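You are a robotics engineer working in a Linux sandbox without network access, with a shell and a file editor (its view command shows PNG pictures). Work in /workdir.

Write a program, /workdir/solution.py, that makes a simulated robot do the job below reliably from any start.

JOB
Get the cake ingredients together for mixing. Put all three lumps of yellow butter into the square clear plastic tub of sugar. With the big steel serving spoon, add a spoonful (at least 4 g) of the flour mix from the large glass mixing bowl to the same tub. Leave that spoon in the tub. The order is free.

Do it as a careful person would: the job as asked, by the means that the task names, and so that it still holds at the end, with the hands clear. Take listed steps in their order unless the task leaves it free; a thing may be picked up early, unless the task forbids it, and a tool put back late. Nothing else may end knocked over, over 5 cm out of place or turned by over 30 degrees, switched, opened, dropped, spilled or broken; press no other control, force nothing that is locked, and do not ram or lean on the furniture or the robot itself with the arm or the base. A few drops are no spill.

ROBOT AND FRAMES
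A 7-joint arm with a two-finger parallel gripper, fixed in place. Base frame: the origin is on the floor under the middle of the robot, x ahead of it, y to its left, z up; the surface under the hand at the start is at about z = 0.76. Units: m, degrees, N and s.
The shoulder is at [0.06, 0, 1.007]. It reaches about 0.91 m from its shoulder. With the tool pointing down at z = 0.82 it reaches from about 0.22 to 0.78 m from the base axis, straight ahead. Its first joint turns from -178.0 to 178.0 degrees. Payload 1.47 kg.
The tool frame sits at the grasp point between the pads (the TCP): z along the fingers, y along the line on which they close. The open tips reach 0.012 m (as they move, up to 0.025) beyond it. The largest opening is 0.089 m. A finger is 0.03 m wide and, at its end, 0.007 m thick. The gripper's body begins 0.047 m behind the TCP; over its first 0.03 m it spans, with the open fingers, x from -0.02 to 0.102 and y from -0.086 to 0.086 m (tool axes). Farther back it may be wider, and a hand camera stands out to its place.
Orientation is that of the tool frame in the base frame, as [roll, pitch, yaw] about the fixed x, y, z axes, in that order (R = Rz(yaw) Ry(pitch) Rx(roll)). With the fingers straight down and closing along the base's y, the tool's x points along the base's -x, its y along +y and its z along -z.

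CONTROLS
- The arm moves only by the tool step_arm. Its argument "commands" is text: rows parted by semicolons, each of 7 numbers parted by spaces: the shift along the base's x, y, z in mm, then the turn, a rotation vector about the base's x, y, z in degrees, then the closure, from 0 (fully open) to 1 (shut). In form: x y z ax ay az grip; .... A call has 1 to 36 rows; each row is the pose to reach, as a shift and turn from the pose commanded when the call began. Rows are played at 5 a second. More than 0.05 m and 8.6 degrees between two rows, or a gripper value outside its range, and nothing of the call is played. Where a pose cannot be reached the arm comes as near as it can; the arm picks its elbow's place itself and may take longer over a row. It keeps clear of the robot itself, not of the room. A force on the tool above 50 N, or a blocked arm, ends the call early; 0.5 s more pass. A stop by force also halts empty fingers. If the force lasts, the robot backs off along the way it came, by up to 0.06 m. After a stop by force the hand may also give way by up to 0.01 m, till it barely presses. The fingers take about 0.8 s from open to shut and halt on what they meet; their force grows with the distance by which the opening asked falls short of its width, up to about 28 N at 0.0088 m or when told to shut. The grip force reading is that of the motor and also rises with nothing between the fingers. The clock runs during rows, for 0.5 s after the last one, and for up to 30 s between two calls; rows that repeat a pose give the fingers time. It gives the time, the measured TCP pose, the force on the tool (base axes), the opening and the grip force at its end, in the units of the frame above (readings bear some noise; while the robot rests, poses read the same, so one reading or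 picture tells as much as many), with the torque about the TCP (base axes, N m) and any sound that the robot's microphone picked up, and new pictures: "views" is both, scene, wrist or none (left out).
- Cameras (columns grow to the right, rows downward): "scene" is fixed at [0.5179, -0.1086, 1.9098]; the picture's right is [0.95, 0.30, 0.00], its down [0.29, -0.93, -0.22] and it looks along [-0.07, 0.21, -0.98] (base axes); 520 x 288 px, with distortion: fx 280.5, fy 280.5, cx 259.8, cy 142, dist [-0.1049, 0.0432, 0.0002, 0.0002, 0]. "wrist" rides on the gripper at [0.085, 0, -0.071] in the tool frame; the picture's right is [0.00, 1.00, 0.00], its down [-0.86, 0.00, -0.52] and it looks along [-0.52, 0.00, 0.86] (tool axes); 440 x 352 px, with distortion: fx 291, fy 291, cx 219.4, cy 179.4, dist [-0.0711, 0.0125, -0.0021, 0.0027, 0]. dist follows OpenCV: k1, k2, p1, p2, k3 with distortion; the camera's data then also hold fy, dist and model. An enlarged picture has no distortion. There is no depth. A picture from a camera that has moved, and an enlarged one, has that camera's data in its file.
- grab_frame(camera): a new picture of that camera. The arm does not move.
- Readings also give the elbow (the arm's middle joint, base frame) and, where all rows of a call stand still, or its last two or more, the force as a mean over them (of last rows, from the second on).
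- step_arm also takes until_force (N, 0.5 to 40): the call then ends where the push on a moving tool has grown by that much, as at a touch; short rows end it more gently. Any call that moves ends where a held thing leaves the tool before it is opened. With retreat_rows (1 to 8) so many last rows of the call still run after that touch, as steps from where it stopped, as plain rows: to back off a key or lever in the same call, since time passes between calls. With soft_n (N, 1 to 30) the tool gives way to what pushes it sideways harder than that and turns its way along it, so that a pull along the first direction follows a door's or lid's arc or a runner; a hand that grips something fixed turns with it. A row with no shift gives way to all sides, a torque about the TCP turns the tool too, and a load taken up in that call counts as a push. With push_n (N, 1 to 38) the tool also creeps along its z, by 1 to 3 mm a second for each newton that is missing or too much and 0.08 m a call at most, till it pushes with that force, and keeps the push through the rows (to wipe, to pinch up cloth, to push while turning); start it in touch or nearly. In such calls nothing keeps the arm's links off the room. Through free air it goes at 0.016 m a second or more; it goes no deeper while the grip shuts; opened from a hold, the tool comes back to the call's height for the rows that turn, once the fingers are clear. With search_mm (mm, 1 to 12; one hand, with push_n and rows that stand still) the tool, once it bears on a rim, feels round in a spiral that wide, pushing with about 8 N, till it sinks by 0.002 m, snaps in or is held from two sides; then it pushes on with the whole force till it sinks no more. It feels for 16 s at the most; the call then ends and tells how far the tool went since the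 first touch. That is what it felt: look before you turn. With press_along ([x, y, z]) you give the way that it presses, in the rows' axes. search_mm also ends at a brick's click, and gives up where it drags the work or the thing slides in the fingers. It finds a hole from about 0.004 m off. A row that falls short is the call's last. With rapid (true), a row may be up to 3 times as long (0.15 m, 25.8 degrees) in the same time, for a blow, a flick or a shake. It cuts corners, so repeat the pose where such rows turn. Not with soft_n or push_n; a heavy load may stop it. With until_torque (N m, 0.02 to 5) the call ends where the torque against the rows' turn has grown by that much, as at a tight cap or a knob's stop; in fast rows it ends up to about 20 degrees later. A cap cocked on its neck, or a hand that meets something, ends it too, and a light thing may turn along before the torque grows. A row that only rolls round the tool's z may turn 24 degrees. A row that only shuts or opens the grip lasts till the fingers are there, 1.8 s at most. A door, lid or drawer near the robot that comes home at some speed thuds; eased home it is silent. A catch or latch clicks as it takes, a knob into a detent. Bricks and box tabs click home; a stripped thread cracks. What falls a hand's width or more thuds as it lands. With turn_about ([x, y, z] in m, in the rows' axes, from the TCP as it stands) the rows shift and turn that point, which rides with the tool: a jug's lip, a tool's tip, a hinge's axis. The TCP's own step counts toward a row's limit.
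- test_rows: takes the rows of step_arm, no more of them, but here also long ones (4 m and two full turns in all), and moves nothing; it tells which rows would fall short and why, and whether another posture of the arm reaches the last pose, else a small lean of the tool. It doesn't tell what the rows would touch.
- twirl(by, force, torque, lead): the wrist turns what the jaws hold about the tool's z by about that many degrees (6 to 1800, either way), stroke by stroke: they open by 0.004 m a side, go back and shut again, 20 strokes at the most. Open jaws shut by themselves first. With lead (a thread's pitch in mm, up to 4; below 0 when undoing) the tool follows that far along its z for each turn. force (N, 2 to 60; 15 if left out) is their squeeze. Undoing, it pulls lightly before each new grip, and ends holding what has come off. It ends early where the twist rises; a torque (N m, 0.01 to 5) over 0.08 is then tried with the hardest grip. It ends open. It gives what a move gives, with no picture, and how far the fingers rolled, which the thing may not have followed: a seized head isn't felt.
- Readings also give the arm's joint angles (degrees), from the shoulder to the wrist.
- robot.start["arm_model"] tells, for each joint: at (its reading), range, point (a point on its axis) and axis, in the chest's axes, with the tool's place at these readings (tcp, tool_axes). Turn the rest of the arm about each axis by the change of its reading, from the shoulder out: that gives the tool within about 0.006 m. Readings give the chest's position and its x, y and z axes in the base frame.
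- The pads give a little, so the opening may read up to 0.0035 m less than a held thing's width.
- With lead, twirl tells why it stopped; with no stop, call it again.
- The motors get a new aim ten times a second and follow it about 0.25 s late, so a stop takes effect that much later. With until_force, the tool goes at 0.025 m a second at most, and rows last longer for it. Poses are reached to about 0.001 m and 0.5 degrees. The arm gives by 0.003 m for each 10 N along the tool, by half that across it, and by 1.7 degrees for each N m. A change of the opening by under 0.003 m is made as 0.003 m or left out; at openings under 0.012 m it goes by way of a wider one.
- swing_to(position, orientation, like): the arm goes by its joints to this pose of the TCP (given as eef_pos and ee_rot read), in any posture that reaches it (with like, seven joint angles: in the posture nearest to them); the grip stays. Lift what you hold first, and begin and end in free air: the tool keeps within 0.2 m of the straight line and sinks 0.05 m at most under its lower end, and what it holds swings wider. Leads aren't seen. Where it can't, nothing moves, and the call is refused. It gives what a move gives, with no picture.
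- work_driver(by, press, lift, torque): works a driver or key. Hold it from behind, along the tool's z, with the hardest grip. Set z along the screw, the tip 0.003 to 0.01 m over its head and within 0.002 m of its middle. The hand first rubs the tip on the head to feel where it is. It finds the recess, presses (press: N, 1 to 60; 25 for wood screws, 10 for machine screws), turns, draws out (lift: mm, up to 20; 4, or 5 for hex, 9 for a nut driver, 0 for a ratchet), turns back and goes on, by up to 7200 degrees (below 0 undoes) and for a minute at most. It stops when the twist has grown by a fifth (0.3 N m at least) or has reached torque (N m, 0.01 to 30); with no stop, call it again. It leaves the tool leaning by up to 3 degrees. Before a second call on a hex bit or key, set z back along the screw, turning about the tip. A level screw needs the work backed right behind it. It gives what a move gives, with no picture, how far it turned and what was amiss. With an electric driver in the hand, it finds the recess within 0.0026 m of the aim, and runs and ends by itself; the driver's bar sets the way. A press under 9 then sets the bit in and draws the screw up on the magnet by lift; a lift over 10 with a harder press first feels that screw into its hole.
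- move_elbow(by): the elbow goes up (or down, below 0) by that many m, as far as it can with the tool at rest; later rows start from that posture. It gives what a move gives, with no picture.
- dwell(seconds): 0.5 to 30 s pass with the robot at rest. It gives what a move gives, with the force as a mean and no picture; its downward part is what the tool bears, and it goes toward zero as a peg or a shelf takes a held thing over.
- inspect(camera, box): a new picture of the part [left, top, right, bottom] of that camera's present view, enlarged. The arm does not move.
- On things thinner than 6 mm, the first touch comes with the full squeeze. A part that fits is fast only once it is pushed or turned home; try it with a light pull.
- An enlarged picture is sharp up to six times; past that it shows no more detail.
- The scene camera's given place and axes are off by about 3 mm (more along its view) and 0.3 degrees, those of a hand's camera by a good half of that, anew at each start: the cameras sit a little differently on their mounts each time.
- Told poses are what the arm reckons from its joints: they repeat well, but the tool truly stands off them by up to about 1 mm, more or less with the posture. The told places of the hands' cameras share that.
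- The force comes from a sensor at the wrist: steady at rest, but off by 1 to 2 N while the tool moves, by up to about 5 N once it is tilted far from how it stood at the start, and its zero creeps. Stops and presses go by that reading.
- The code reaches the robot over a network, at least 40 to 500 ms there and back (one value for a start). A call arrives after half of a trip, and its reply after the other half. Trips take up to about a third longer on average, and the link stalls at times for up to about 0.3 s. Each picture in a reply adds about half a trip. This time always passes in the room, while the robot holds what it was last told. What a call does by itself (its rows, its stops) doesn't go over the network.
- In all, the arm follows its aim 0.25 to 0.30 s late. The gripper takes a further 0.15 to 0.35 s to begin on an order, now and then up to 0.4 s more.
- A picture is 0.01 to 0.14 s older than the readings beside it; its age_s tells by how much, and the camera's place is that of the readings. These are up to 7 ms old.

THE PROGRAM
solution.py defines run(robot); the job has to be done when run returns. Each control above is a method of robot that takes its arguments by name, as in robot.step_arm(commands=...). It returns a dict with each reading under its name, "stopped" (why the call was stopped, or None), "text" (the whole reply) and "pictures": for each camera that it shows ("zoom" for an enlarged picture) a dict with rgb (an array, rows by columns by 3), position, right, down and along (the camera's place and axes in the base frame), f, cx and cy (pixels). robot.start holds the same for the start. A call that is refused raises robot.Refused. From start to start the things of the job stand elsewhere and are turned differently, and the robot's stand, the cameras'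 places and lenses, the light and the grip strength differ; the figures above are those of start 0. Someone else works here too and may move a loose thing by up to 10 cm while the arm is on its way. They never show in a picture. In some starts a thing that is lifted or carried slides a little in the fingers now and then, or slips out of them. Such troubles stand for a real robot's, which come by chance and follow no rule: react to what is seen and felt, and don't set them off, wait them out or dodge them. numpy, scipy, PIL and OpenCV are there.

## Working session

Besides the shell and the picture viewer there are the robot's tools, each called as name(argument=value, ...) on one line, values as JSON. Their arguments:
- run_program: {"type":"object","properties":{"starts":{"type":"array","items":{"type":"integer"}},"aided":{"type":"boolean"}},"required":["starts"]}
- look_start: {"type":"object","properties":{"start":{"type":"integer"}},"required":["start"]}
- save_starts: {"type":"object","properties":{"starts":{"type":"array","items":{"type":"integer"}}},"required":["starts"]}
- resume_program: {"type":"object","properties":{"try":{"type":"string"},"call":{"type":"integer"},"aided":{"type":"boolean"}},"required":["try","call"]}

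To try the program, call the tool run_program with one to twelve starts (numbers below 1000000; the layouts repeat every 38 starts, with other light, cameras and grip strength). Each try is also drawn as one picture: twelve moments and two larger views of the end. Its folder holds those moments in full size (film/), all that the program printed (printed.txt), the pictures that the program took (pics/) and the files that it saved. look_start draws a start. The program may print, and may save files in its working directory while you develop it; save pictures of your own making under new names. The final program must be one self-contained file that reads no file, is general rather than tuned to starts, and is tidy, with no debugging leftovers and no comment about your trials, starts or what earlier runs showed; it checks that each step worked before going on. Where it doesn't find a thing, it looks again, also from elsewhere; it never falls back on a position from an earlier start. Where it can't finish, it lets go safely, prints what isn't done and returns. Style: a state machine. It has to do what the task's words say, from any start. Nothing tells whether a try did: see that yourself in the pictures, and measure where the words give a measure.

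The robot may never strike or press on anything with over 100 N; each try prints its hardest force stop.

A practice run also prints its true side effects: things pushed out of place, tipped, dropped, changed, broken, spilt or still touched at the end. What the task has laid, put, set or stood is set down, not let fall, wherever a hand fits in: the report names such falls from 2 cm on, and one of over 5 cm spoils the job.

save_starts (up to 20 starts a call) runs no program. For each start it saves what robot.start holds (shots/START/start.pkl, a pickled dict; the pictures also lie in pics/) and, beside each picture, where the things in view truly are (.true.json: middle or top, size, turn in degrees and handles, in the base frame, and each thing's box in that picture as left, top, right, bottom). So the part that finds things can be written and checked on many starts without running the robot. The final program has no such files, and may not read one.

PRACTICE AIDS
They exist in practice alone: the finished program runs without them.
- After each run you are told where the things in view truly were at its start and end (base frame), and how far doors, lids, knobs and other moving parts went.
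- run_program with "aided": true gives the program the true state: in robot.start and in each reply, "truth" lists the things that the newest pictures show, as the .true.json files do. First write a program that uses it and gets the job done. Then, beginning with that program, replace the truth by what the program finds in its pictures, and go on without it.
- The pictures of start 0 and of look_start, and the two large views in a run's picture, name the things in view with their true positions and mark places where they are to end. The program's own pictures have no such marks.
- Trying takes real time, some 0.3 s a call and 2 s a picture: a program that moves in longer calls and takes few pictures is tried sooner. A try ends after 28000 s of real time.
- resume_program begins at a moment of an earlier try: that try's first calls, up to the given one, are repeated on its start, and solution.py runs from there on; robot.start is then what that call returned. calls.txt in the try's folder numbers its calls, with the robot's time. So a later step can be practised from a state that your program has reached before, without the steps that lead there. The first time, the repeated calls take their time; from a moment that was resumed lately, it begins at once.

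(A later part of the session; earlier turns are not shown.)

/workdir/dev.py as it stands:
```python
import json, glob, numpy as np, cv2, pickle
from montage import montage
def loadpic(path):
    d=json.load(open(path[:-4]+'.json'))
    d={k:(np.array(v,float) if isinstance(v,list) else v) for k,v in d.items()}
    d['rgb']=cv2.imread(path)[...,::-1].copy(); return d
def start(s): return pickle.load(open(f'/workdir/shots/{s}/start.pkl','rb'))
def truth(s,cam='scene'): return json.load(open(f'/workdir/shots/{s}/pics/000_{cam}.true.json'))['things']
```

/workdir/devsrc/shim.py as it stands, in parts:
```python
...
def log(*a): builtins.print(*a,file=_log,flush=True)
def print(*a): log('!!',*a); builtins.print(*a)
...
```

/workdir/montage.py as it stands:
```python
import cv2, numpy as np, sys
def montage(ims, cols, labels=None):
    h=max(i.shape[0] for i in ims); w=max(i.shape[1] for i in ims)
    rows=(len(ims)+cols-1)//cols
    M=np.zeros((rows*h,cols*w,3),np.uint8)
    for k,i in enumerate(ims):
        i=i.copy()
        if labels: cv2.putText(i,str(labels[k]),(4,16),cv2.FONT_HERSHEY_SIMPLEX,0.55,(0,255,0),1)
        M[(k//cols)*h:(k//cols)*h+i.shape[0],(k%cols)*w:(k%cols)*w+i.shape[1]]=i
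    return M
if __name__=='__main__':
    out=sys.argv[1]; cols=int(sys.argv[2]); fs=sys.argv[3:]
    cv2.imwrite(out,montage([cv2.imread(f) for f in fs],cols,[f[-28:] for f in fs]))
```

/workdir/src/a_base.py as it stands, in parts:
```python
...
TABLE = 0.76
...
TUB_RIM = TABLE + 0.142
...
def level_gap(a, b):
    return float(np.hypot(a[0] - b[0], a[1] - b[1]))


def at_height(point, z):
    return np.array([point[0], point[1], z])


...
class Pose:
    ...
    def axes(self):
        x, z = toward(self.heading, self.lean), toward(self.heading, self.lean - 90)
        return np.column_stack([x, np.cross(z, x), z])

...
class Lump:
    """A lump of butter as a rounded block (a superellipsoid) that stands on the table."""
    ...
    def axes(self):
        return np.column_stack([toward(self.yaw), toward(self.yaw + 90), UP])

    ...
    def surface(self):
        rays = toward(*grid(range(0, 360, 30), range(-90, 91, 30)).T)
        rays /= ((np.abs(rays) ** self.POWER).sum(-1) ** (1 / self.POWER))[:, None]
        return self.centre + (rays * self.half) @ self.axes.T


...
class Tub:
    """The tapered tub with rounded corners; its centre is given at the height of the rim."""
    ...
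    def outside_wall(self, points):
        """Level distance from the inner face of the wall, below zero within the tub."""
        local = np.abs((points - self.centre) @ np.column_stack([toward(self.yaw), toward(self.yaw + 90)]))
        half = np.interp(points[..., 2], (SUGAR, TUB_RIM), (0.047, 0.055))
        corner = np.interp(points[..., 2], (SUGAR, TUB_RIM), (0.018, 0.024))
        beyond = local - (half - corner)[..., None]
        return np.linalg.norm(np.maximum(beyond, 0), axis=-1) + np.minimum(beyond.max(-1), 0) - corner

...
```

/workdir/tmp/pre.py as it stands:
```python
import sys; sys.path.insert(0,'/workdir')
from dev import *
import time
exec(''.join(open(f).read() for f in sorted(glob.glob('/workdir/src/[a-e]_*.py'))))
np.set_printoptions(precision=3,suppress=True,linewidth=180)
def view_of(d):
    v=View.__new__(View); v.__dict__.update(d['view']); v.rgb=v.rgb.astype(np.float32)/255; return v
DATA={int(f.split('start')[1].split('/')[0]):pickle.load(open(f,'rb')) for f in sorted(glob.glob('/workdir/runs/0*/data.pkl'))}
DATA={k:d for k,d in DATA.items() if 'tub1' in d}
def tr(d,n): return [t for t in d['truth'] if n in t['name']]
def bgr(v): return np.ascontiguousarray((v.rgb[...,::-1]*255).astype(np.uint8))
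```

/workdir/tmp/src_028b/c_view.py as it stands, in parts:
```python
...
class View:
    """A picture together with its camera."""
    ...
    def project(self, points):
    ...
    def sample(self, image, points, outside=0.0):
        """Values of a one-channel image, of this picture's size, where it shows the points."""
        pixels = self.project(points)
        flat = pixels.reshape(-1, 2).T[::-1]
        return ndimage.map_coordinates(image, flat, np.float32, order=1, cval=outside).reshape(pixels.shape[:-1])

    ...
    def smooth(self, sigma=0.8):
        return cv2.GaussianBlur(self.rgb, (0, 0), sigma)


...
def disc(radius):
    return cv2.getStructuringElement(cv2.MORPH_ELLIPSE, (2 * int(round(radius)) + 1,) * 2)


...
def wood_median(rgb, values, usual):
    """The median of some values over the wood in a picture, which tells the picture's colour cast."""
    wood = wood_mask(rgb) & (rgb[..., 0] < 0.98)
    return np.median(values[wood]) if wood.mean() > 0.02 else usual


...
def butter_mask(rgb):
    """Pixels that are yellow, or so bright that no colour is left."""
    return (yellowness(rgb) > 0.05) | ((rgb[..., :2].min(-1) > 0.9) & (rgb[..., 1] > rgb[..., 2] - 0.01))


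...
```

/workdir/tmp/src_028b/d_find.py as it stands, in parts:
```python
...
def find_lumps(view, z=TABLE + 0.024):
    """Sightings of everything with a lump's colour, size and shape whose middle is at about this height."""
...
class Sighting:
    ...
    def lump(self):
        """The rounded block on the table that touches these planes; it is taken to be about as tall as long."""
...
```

```bash
cd /workdir; for s in 122 123 124; do grep -B3 -A3 "left the" runs/030_start$s/log.txt | cut -c1-220; echo; done; grep -n "grab_frame\|inspect" runs/030_start117/log.txt | sed -n '12,70p' | tr '\n' ';'; ls runs/030_start117/pics | grep png | tr '\n' ' '
```

```text
  67 step_arm t136.8 p[0.5593, 0.3745, 0.7873] rot[180.0, -0.1, 42.0] F[0.2, 0.1, -0.5] gap 0.0557 sq 0.0 ask 0.0553 q[35, 42, 2, 88, -2, 51, -4] 
  68 step_arm t138.4 p[0.5593, 0.3745, 0.7873] rot[180.0, -0.1, 42.0] F[0.3, 0.0, -0.4] gap 0.0547 sq 0.8 ask 0.0549 q[35, 42, 2, 88, -2, 51, -4] 
  69 step_arm t140.2 p[0.5594, 0.3744, 0.7875] rot[180.0, -0.1, 42.0] F[0.3, 0.2, -0.4] gap 0.0524 sq 4.9 ask 0.0506 q[35, 42, 2, 88, -2, 51, -4] 
  70 step_arm t141.3 p[0.5595, 0.3743, 0.7877] rot[180.0, -0.1, 42.0] F[0.2, 0.1, 0.0] gap 0.0517 sq 8.0 ask 0.0486 q[35, 42, 2, 88, -2, 51, -4] stopped in row 2: the held thing left the tool
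  71 step_arm t142.9 p[0.5588, 0.3753, 0.7964] rot[180.0, -0.1, 42.0] F[0.1, 0.0, -0.8] gap 0.0511 sq 9.3 ask 0.0487 q[35, 41, 2, 88, -2, 52, -4] 
  72 step_arm t144.7 p[0.5593, 0.3753, 0.8429] rot[180.0, -0.1, 42.0] F[0.0, 0.5, -1.1] gap 0.0511 sq 9.6 ask 0.0487 q[35, 37, 2, 86, -2, 57, -4] 
   -> 

  100 step_arm t217.7 p[0.4474, 0.2178, 0.7903] rot[-179.9, 0.1, 0.3] F[-0.4, 0.1, -0.2] gap 0.0416 sq 0.0 ask 0.0420 q[24, 13, 5, 134, -2, 33, 30] 
  101 step_arm t219.5 p[0.4474, 0.2179, 0.7903] rot[-179.9, 0.1, 0.3] F[-0.2, 0.5, -0.2] gap 0.0419 sq 0.1 ask 0.0415 q[24, 13, 5, 134, -2, 33, 30] 
  102 step_arm t221.2 p[0.4474, 0.2178, 0.7903] rot[-179.9, 0.1, 0.3] F[0.0, 0.1, -0.2] gap 0.0406 sq 0.7 ask 0.0410 q[24, 13, 5, 134, -2, 33, 30] 
  103 step_arm t223.5 p[0.4473, 0.2178, 0.7905] rot[-179.9, 0.1, 0.3] F[-0.2, 0.5, -0.1] gap 0.0442 sq 1.3 ask 0.0367 q[24, 13, 5, 134, -2, 33, 30] stopped in row 1: the held thing left the tool
  104 step_arm t224.7 p[0.4473, 0.2177, 0.7904] rot[-179.9, 0.1, 0.3] F[-0.4, 0.4, 0.0] gap 0.0358 sq 8.2 ask 0.0327 q[24, 13, 5, 134, -2, 33, 30] 
  105 step_arm t226.4 p[0.4471, 0.2175, 0.7979] rot[-179.9, 0.0, -0.2] F[-0.2, 0.2, -0.9] gap 0.0358 sq 8.5 ask 0.0327 q[24, 12, 5, 134, -2, 34, 30] 
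  106 step_arm t228.4 p[0.4473, 0.2176, 0.8449] rot[-179.9, 0.1, -0.1] F[-0.5, 0.2, -0.6] gap 0.0358 sq 8.0 ask 0.0327 q[24, 6, 5, 132, -1, 42, 30] 

  101 step_arm t214.8 p[0.7123, 0.4995, 0.7943] rot[-180.0, -35.1, 56.7] F[0.6, 0.2, 0.7] gap 0.042 sq 0.2 ask 0.0419 q[29, 69, 13, 53, 5, 27, -30] 
  102 step_arm t216.6 p[0.7123, 0.4996, 0.7943] rot[-180.0, -35.1, 56.7] F[0.4, 0.3, 0.8] gap 0.0412 sq 0.5 ask 0.0414 q[29, 69, 13, 53, 5, 27, -30] 
  103 step_arm t218.6 p[0.7123, 0.4995, 0.7943] rot[-180.0, -35.1, 56.7] F[0.4, 0.3, 0.8] gap 0.0391 sq 5.8 ask 0.0369 q[29, 69, 13, 53, 5, 27, -30] 
  104 step_arm t219.8 p[0.7123, 0.4994, 0.7943] rot[-180.0, -35.1, 56.7] F[0.3, 0.1, 0.7] gap 0.038 sq 13.9 ask 0.0355 q[29, 69, 13, 53, 5, 27, -30] stopped in row 2: the held thing left the tool
  105 step_arm t221.4 p[0.7123, 0.4995, 0.7943] rot[179.9, -35.1, 56.7] F[0.5, 0.1, 0.7] gap 0.0395 sq 2.3 ask 0.0387 q[29, 69, 13, 53, 5, 27, -30] 
  106 step_arm t222.8 p[0.7123, 0.4994, 0.7943] rot[179.9, -35.1, 56.7] F[0.4, 0.0, 1.0] gap 0.038 sq 8.9 ask 0.0352 q[29, 69, 13, 53, 5, 27, -30] 
  107 step_arm t224.5 p[0.7123, 0.4996, 0.8024] rot[179.9, -35.1, 56.7] F[0.4, 0.1, -0.1] gap 0.038 sq 9.2 ask 0.0353 q[29, 68, 13, 54, 5, 27, -30] 

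77:  53 grab_frame wrist;83:  56 grab_frame wrist;109:  79 grab_frame wrist;117:  84 grab_frame wrist;123:  87 grab_frame scene;125:  88 inspect scene;127:  89 inspect scene;133:  92 grab_frame wrist;139:  95 grab_frame wrist;162:  110 grab_frame scene;164:  111 inspect scene;170:  114 grab_frame scene;172:  115 inspect scene;175:  117 grab_frame wrist;178:  119 grab_frame wrist;184:  122 grab_frame wrist;190:  125 grab_frame wrist;202:  132 grab_frame scene;204:  133 inspect scene;210:  136 grab_frame scene;212:  137 inspect scene;215:  139 grab_frame wrist;218:  141 grab_frame wrist;221:  143 grab_frame wrist;227:  146 grab_frame wrist;237:  151 grab_frame scene;239:  152 inspect scene;245:  155 grab_frame scene;247:  156 inspect scene;250:  158 grab_frame wrist;253:  160 grab_frame wrist;256:  162 grab_frame wrist;261:  164 grab_frame wrist;267:  167 grab_frame wrist;279:  174 grab_frame scene;281:  175 inspect scene;287:  178 grab_frame scene;289:  179 inspect scene;292:  181 grab_frame wrist;295:  183 grab_frame wrist;298:  185 grab_frame wrist;303:  187 grab_frame wrist;319:  196 grab_frame scene;321:  197 inspect scene;327:  200 grab_frame scene;329:  201 inspect scene;332:  203 grab_frame wrist;335:  205 grab_frame wrist;338:  207 grab_frame wrist;344:  210 grab_frame wrist;350:  213 grab_frame wrist;360:  220 grab_frame wrist;368:  225 grab_frame wrist;374:  228 grab_frame scene;376:  229 inspect scene;382:  232 grab_frame wrist;392:  237 grab_frame wrist;398:  239 grab_frame wrist;404:  241 grab_frame wrist;000_scene.png 000_wrist.png 004_scene.png 005_zoom.png 006_zoom.png 007_zoom.png 011_wrist.png 015_wrist.png 053_wrist.png 059_wrist.png 063_scene.png 064_zoom.png 065_zoom.png 069_wrist.png 073_wrist.png 101_wrist.png 107_wrist.png 111_scene.png 112_zoom.png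 113_zoom.png 117_wrist.png 120_wrist.png 138_scene.png 139_zoom.png 142_scene.png 143_zoom.png 145_wrist.png 148_wrist.png 151_wrist.png 155_wrist.png 163_scene.png 164_zoom.png 167_scene.png 168_zoom.png 170_wrist.png 172_wrist.png 175_wrist.png 178_wrist.png 183_scene.png 184_zoom.png 187_scene.png 188_zoom.png 190_wrist.png 192_wrist.png 195_wrist.png 197_wrist.png 200_wrist.png 208_scene.png 209_zoom.png 212_scene.png 213_zoom.png 215_wrist.png 217_wrist.png 220_wrist.png 222_wrist.png 232_scene.png 233_zoom.png 236_scene.png 237_zoom.png 239_wrist.png 241_wrist.png 243_wrist.png 247_wrist.png 250_wrist.png 258_wrist.png 263_wrist.png 266_scene.png 267_zoom.png 270_wrist.png 275_wrist.png 277_wrist.png 280_wrist.png 283_wrist.png 291_wrist.png 
```

```bash
cd /workdir/runs/030_start117/pics; python /workdir/montage.py /workdir/tmp/m2.png 4 138_scene.png 139_zoom.png 148_wrist.png 151_wrist.png 155_wrist.png 175_wrist.png 178_wrist.png 197_wrist.png 200_wrist.png 220_wrist.png 222_wrist.png 247_wrist.png; grep -n -A12 "^STATE size_up_lump cpu 113" ../log.txt | cut -c1-250; grep -h "size_up_lump\|->" ../log.txt | head -0
```

```text
301:STATE size_up_lump cpu 113.3
302-  186 step_arm t498.2 p[0.803, 0.1004, 1.0101] rot[179.6, -20.0, 8.3] F[-0.4, -0.1, 0.4] gap 0.0887 sq 0.0 ask 0.0888 q[16, 46, -18, 51, 14, 65, -6] 
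303-  187 grab_frame wrist
304-     T piece [0.524, 0.101, 0.802] y-13.0 t9 | tub [0.554, 0.093, 0.831] y40.0 t0 | piece [0.57, 0.092, 0.805] y89.0 t3 | piece [0.57, 0.185, 0.776] y-166.0 t109 | spoon [0.702, -0.11, 0.833] y-173.0 t33
305-   -> (Lump(centre=array([0.793, 0.028, 0.792]), yaw=np.float64(62.677507597751344), half=(np.float64(0.007428497554421382), np.float64(0.029219368604784465), np.float64(0.03155691809316723))), Grip(pose=Pose(p=array([0.793, 0.028, 0.791]), headi
306-STATE grip_lump cpu 117.0
307-  188 step_arm t505.7 p[0.7924, 0.0275, 0.8453] rot[179.6, -15.2, 62.9] F[-0.3, -0.5, 0.7] gap 0.0828 sq 0.1 ask 0.0824 q[0, 59, -5, 50, 19, 66, -72] 
308-  189 step_arm t508.9 p[0.7925, 0.0278, 0.7979] rot[179.5, -15.0, 62.9] F[-0.7, -0.2, 1.5] gap 0.0828 sq 0.0 ask 0.0824 q[0, 62, -4, 52, 20, 60, -73] stopped in row 9: the force on the tool changed by as much as was asked
309-  190 step_arm t511.2 p[0.7929, 0.0269, 0.8455] rot[-179.9, -15.0, 62.8] F[-0.4, -0.5, 0.7] gap 0.0828 sq 0.2 ask 0.0824 q[0, 60, -4, 48, 19, 67, -71] 
310-!! grip_lump: the fingers met something on their way round the lump
311-STATE recover cpu 117.1
312-  191 dwell t513.0 p[0.793, 0.027, 0.8454] rot[-179.9, -15.0, 62.8] F[-0.44, -0.57, 0.65] M[0.02, -0.06, -0.01] gap 0.0828 sq 0.0 q[0, 60, -4, 48, 19, 67, -71] 
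313-  192 step_arm t514.5 p[0.793, 0.027, 0.8453] rot[-179.9, -15.0, 62.8] F[-0.3, -0.5, 0.7] gap 0.0887 sq 0.1 ask 0.0888 q[0, 60, -4, 48, 19, 67, -71] 
```

View /workdir/tmp/m2.png

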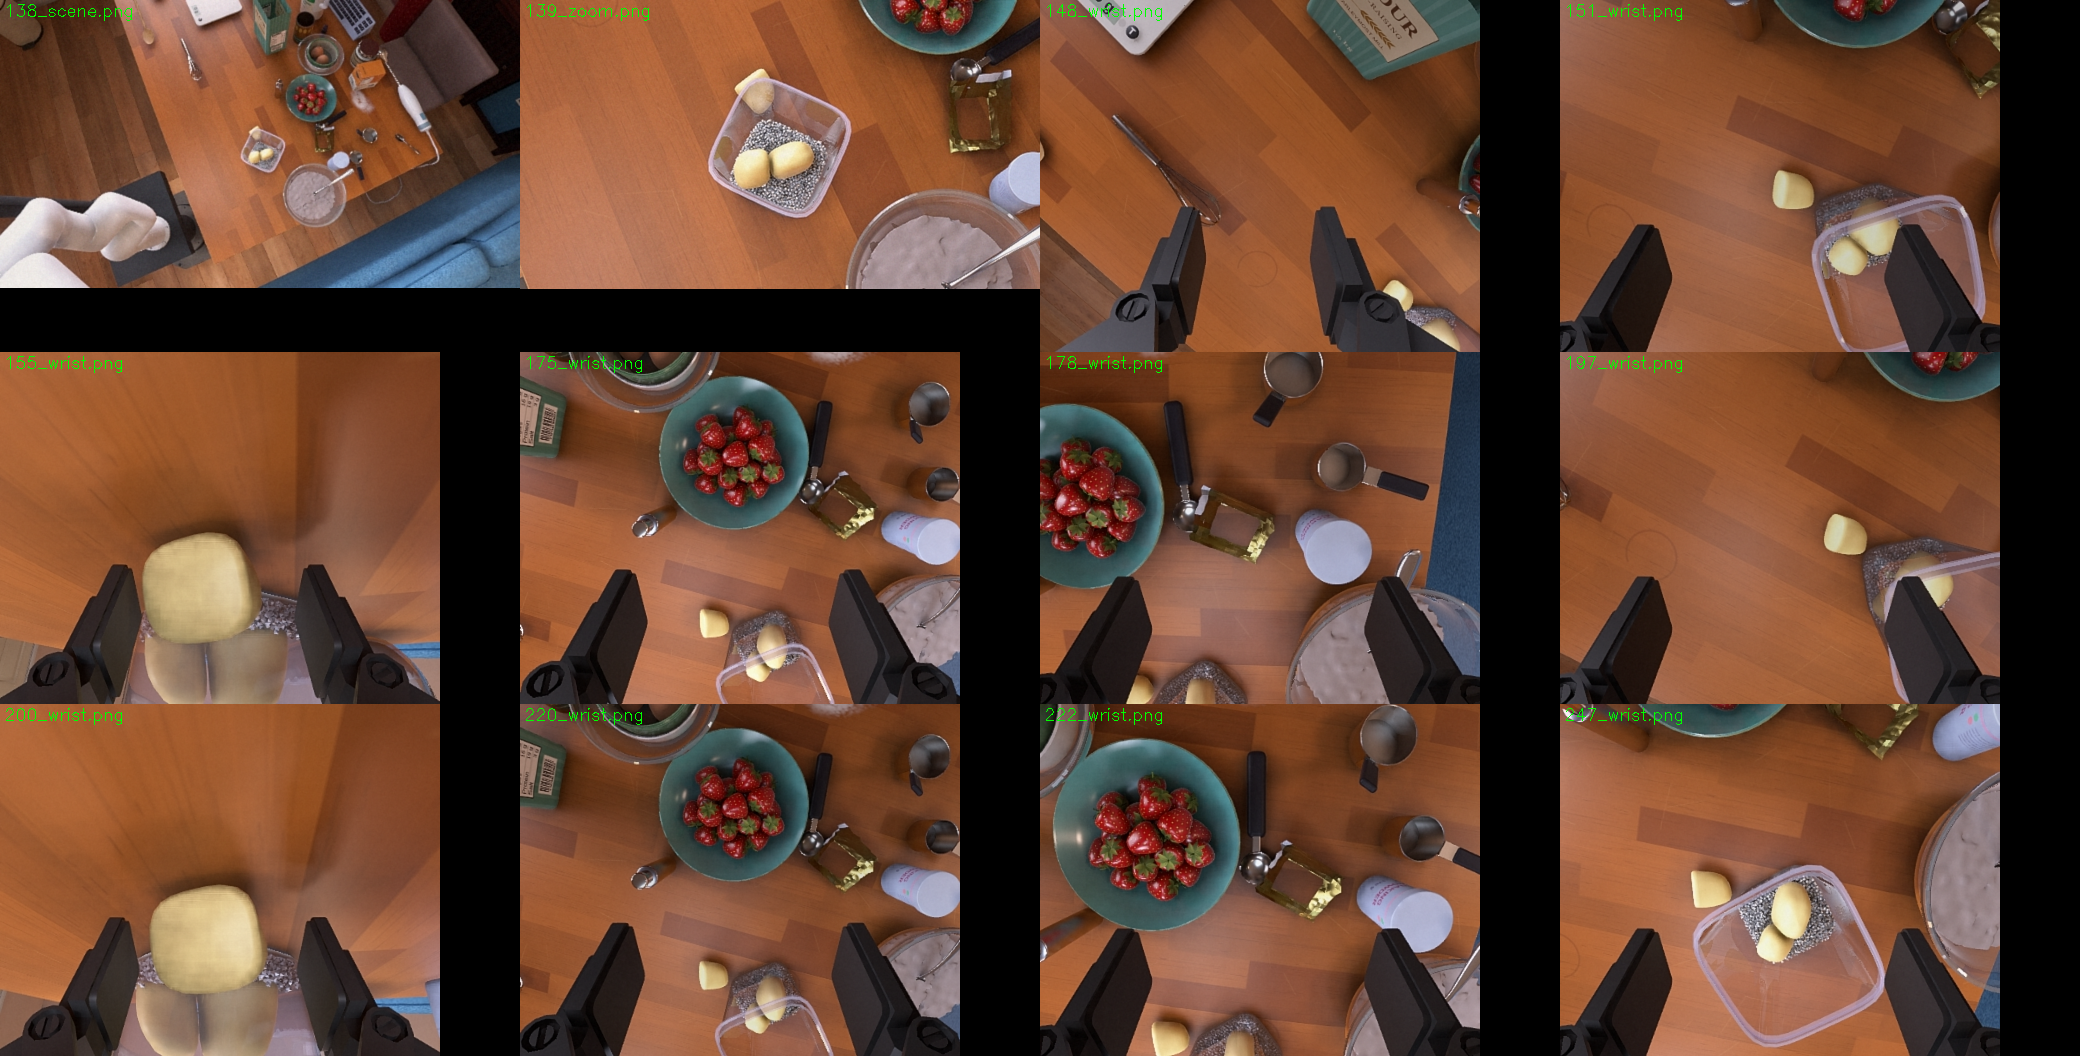

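```bash
cd /workdir; cat > tmp/t32.py <<'E'
exec(open('/workdir/tmp/pre.py').read())
d='runs/030_start117/pics/'
ims=[]
for n,l in (('155',Lump(np.array([0.573,0.19,0.786]),2.7,(0.0198,0.0245,0.0265))),('200',Lump(np.array([0.571,0.193,0.786]),7.5,(0.0213,0.0239,0.0258)))):
    v=View(loadpic(d+n+'_wrist.png')); core=l.centre+0.55*(l.surface()-l.centre)
    m=butter_mask(v.smooth()); print(n,v.sample(m.astype(np.float32),core).mean())
    im=bgr(v); im[m]=im[m]//2+np.array([100,0,0],np.uint8)
    for q in v.project(core): cv2.circle(im,tuple(q.astype(int).tolist()),1,(0,0,255),-1)
    ims.append(im)
for n in ('175','220','222','151','197','247'):
    v=View(loadpic(d+n+'_wrist.png')); im=bgr(v); m=butter_mask(v.smooth(0.7)); im[m]=im[m]//2+np.array([100,0,0],np.uint8)
    for s in find_lumps(v):
        cv2.polylines(im,[s.outline],True,(0,255,0),1); l=s.lump(); print(n,s.centre,np.round(l.half,3))
    ims.append(im)
cv2.imwrite('tmp/m.png',montage(ims,4,None))
E
python tmp/t32.py
```

```text
155 0.6785714
200 0.7202775
175 [0.797 0.024 0.784] [0.011 0.022 0.024]
175 [0.575 0.187 0.784] [0.025 0.016 0.027]
175 [0.572 0.094 0.784] [0.01  0.021 0.023]
175 [0.518 0.085 0.784] [0.    0.029 0.031]
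220 [0.807 0.019 0.784] [0.013 0.016 0.018]
220 [0.575 0.187 0.784] [0.025 0.015 0.027]
220 [0.572 0.094 0.784] [0.01  0.021 0.023]
220 [0.519 0.084 0.784] [0.029 0.    0.032]
222 [0.791 0.023 0.784] [0.007 0.029 0.032]
222 [0.577 0.184 0.784] [0.001 0.025 0.027]
151 [0.571 0.189 0.784] [0.02  0.025 0.026]
151 [0.559 0.068 0.784] [0.01  0.021 0.023]
151 [0.523 0.096 0.784] [0.021 0.019 0.023]
197 [0.571 0.191 0.784] [0.021 0.024 0.026]
197 [0.569 0.056 0.784] [0.018 0.006 0.019]
247 [0.781 0.025 0.784] [0.012 0.027 0.03 ]
247 [0.573 0.185 0.784] [0.023 0.018 0.025]
247 [0.568 0.089 0.784] [0.021 0.029 0.031]
247 [0.521 0.101 0.784] [0.017 0.02  0.021]
```

View /workdir/tmp/m.png

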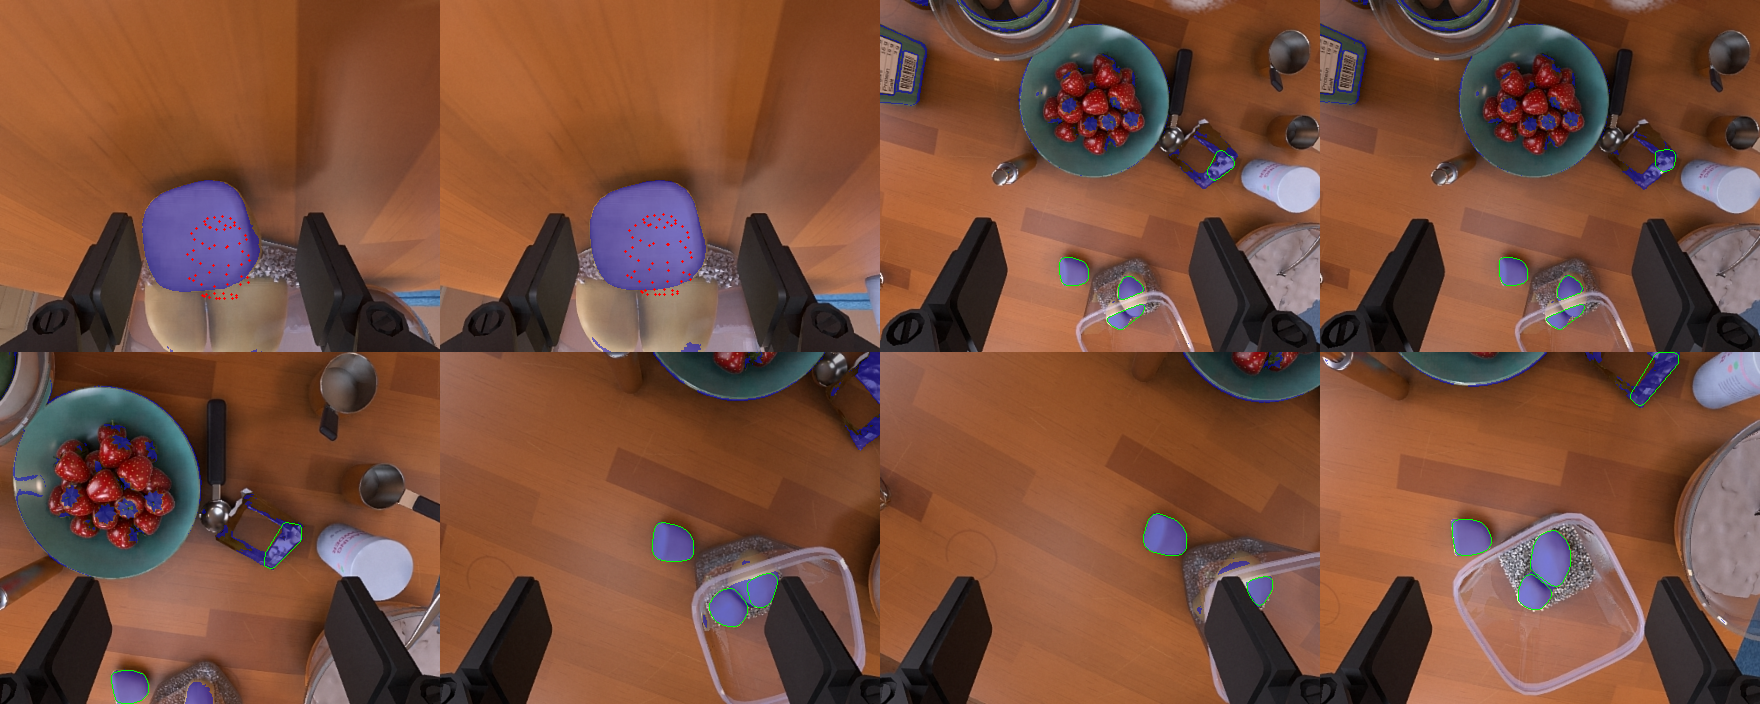

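```bash
cd /workdir; cat > tmp/t33.py <<'E'
exec(open('/workdir/tmp/pre.py').read())
import re
from multiprocessing import Pool
def one(d):
    s=int(d.split('start')[1]); T=truth(s%38); out=[]
    tub=[x for x in T if 'plastic tub' in x['name']][0]; tub=Tub(at_height(tub['centre'],TUB_RIM),tub['yaw'])
    L=[np.array(x['centre']) for x in T if 'butter piece' in x['name']]
    try:
        for m in re.finditer(r'piece \[([-\d.]+), ([-\d.]+), (0\.7[\d]*)\]',open(d+'/log.txt').read()): L.append(np.array([float(x) for x in m.groups()]))
    except FileNotFoundError: pass
    L=np.unique(np.round(L,3),axis=0)
    for f in sorted(glob.glob(d+'/pics/*_wrist.png')+glob.glob(d+'/pics/*_zoom.png')):
        v=View(loadpic(f))
        if v.eye[2]<TABLE+0.22: continue
        for si in find_lumps(v):
            if tub.outside_wall(si.centre)<0.03: continue
            good=min(level_gap(si.centre,l) for l in L)<0.02
            rgb=v.smooth(0.7); m=np.zeros(rgb.shape[:2],np.uint8); cv2.fillConvexPoly(m,si.outline,1)
            scale=v.f/((si.centre-v.eye)@v.axes[:,2]); e=cv2.erode(m,disc(0.004*scale))>0
            if e.sum()<5: continue
            g=rgb[...,1]; lg=np.log(g+0.1)
            grad=np.hypot(cv2.Sobel(lg,-1,1,0),cv2.Sobel(lg,-1,0,1))/8*scale*0.001
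            wood=wood_median(rgb,g,0.35)
            x,y,w,h=cv2.boundingRect(si.outline); r=max(w,h)
            crop=cv2.resize(cv2.getRectSubPix(bgr(v),(2*r,2*r),(x+w/2,y+h/2)),(100,100))
            out.append(dict(f=f,good=good,rough=float(np.median(grad[e])),rough2=float(grad[e].mean()),bright=float(np.median(g[e])/wood),low=float(np.percentile(g[e],15)/wood),spread=float(np.percentile(lg[e],85)-np.percentile(lg[e],15)),scale=scale,crop=crop,c=si.centre))
    return out
ds=sorted(glob.glob('runs/02[3-9]_*')+glob.glob('runs/03*'))
with Pool(2) as p: R=sum(p.map(one,ds),[])
pickle.dump(R,open('tmp/sight.pkl','wb'))
for g in (True,False):
    S=[r for r in R if r['good']==g]; print(g,len(S))
    for k in ('rough','rough2','bright','low','spread'): print('  ',k,np.percentile([r[k] for r in S],[0,1,5,25,50,75,95,99,100]).round(3))
E
time python tmp/t33.py
```

```text
True 943
   rough [0.001 0.001 0.003 0.012 0.017 0.022 0.027 0.033 0.036]
   rough2 [0.004 0.008 0.011 0.016 0.02  0.024 0.03  0.032 0.038]
   bright [1.009 1.118 1.343 1.696 1.915 2.092 2.376 2.559 2.815]
   low [0.804 0.867 0.989 1.219 1.497 1.742 2.043 2.26  2.57 ]
   spread [0.007 0.035 0.095 0.215 0.32  0.446 0.593 0.657 0.743]
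False 240
   rough [0.001 0.002 0.011 0.022 0.03  0.054 0.106 0.123 0.131]
   rough2 [0.002 0.004 0.013 0.028 0.043 0.073 0.12  0.142 0.146]
   bright [0.327 0.486 0.569 0.65  0.894 1.244 1.909 2.304 2.406]
   low [0.271 0.415 0.492 0.537 0.646 0.919 1.45  2.176 2.212]
   spread [0.02  0.035 0.156 0.233 0.394 0.593 0.822 0.895 0.938]
real	2m5.391s
user	2m38.794s
sys	0m7.355s
```

```bash
cd /workdir; cat > tmp/t34.py <<'E'
exec(open('/workdir/tmp/pre.py').read())
R=pickle.load(open('tmp/sight.pkl','rb'))
F=[r for r in R if not r['good'] and r['bright']>0.95 and r['rough2']<0.045]
print(len(F))
G=sorted([r for r in R if r['good']],key=lambda r:r['bright'])[:16]
S=F[:64]+G
cv2.imwrite('tmp/m.png',montage([r['crop'] for r in S],16,['%.2f %.3f'%(r['bright'],r['rough2']) for r in S]))
for r in F: print(r['f'][5:].replace('/pics',''),r['c'][:2].round(2),end='; ')
E
python tmp/t34.py
```

```text
60
023_start31/043_wrist.png [-0.01  0.88]; 023_start5/000_wrist.png [0.85 0.16]; 023_start5/010_wrist.png [0.73 0.27]; 023_start5/028_wrist.png [0.73 0.27]; 023_start5/048_wrist.png [0.73 0.27]; 023_start5/061_wrist.png [0.73 0.27]; 023_start5/073_wrist.png [0.73 0.27]; 023_start5/084_wrist.png [0.73 0.27]; 023_start5/096_wrist.png [0.73 0.27]; 023_start5/107_wrist.png [0.73 0.27]; 023_start5/120_wrist.png [0.73 0.27]; 023_start5/133_wrist.png [0.73 0.27]; 023_start5/146_wrist.png [0.73 0.27]; 023_start5/159_wrist.png [0.73 0.27]; 023_start5/172_wrist.png [0.73 0.27]; 023_start5/198_wrist.png [0.73 0.27]; 023_start5/211_wrist.png [0.73 0.27]; 023_start5/224_wrist.png [0.73 0.27]; 023_start5/237_wrist.png [0.73 0.27]; 024_start100/008_wrist.png [0.47 0.3 ]; 024_start102/044_wrist.png [0.47 0.38]; 024_start103/038_wrist.png [0.5  0.43]; 024_start103/044_wrist.png [0.5  0.43]; 024_start103/085_wrist.png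 [0.5  0.43]; 024_start104/000_wrist.png [0.81 0.15]; 024_start105/155_wrist.png [0.67 0.27]; 024_start106/000_wrist.png [0.86 0.04]; 024_start106/000_wrist.png [0.86 0.49]; 024_start106/000_wrist.png [0.95 0.3 ]; 024_start106/000_wrist.png [1.1  0.43]; 024_start106/000_wrist.png [ 1.26 -0.01]; 024_start97/000_wrist.png [0.88 0.06]; 027_start2/018_wrist.png [0.32 0.25]; 027_start3/000_wrist.png [1.2  0.07]; 027_start34/000_wrist.png [0.88 0.36]; 027_start37/000_wrist.png [ 0.93 -0.92]; 027_start4/000_wrist.png [0.81 0.09]; 028_start104/000_wrist.png [0.81 0.15]; 028_start106/000_wrist.png [0.86 0.04]; 028_start106/000_wrist.png [0.86 0.49]; 028_start106/000_wrist.png [0.95 0.3 ]; 028_start106/000_wrist.png [1.1  0.43]; 028_start106/000_wrist.png [ 1.26 -0.01]; 028_start109/000_wrist.png [0.82 0.1 ]; 028_start111/000_wrist.png [0.83 0.36]; 028_start111/000_wrist.png [ 0.92 -0.05]; 028_start111/251_wrist.png [1.05 0.32]; 028_start111/251_wrist.png [0.38 0.73]; 028_start112/000_wrist.png [0.51 0.31]; 028_start112/176_wrist.png [0.81 0.12]; 028_start113/000_wrist.png [ 0.35 -0.62]; 028_start114/138_wrist.png [0.9  1.13]; 028_start115/000_wrist.png [1.08 0.24]; 028_start116/000_wrist.png [0.81 0.49]; 029_start113/000_wrist.png [ 0.35 -0.62]; 030_start120/008_zoom.png [0.19 0.23]; 030_start122/000_wrist.png [0.89 1.03]; 030_start123/000_wrist.png [ 0.81 -0.11]; 030_start123/000_wrist.png [1.06 0.3 ]; 030_start123/012_wrist.png [0.35 0.25]; 
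```

View /workdir/tmp/m.png

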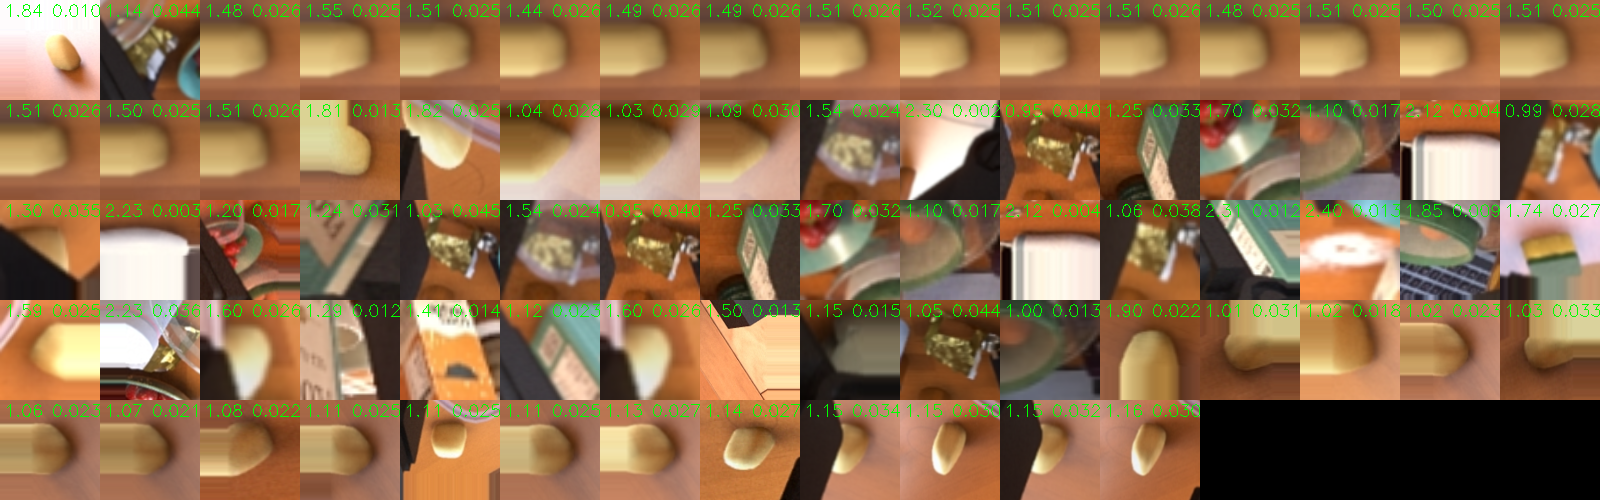

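```bash
cd /workdir; cat > tmp/t34.py <<'E'
exec(open('/workdir/tmp/pre.py').read())
R=pickle.load(open('tmp/sight.pkl','rb'))
F=[r for r in R if not r['good'] and '000_' not in r['f'] and '023_start5' not in r['f'] and r['bright']>0.85]
F.sort(key=lambda r:r['rough2']); print(len(F))
G=sorted([r for r in R if r['good']],key=lambda r:-r['rough2'])[:16]
S=F[:80]+G
cv2.imwrite('tmp/m.png',montage([r['crop'] for r in S],16,['%.1f %.3f %d'%(r['bright'],r['rough2'],r['scale']/100) for r in S]))
E
python tmp/t34.py
```

```text
70
```

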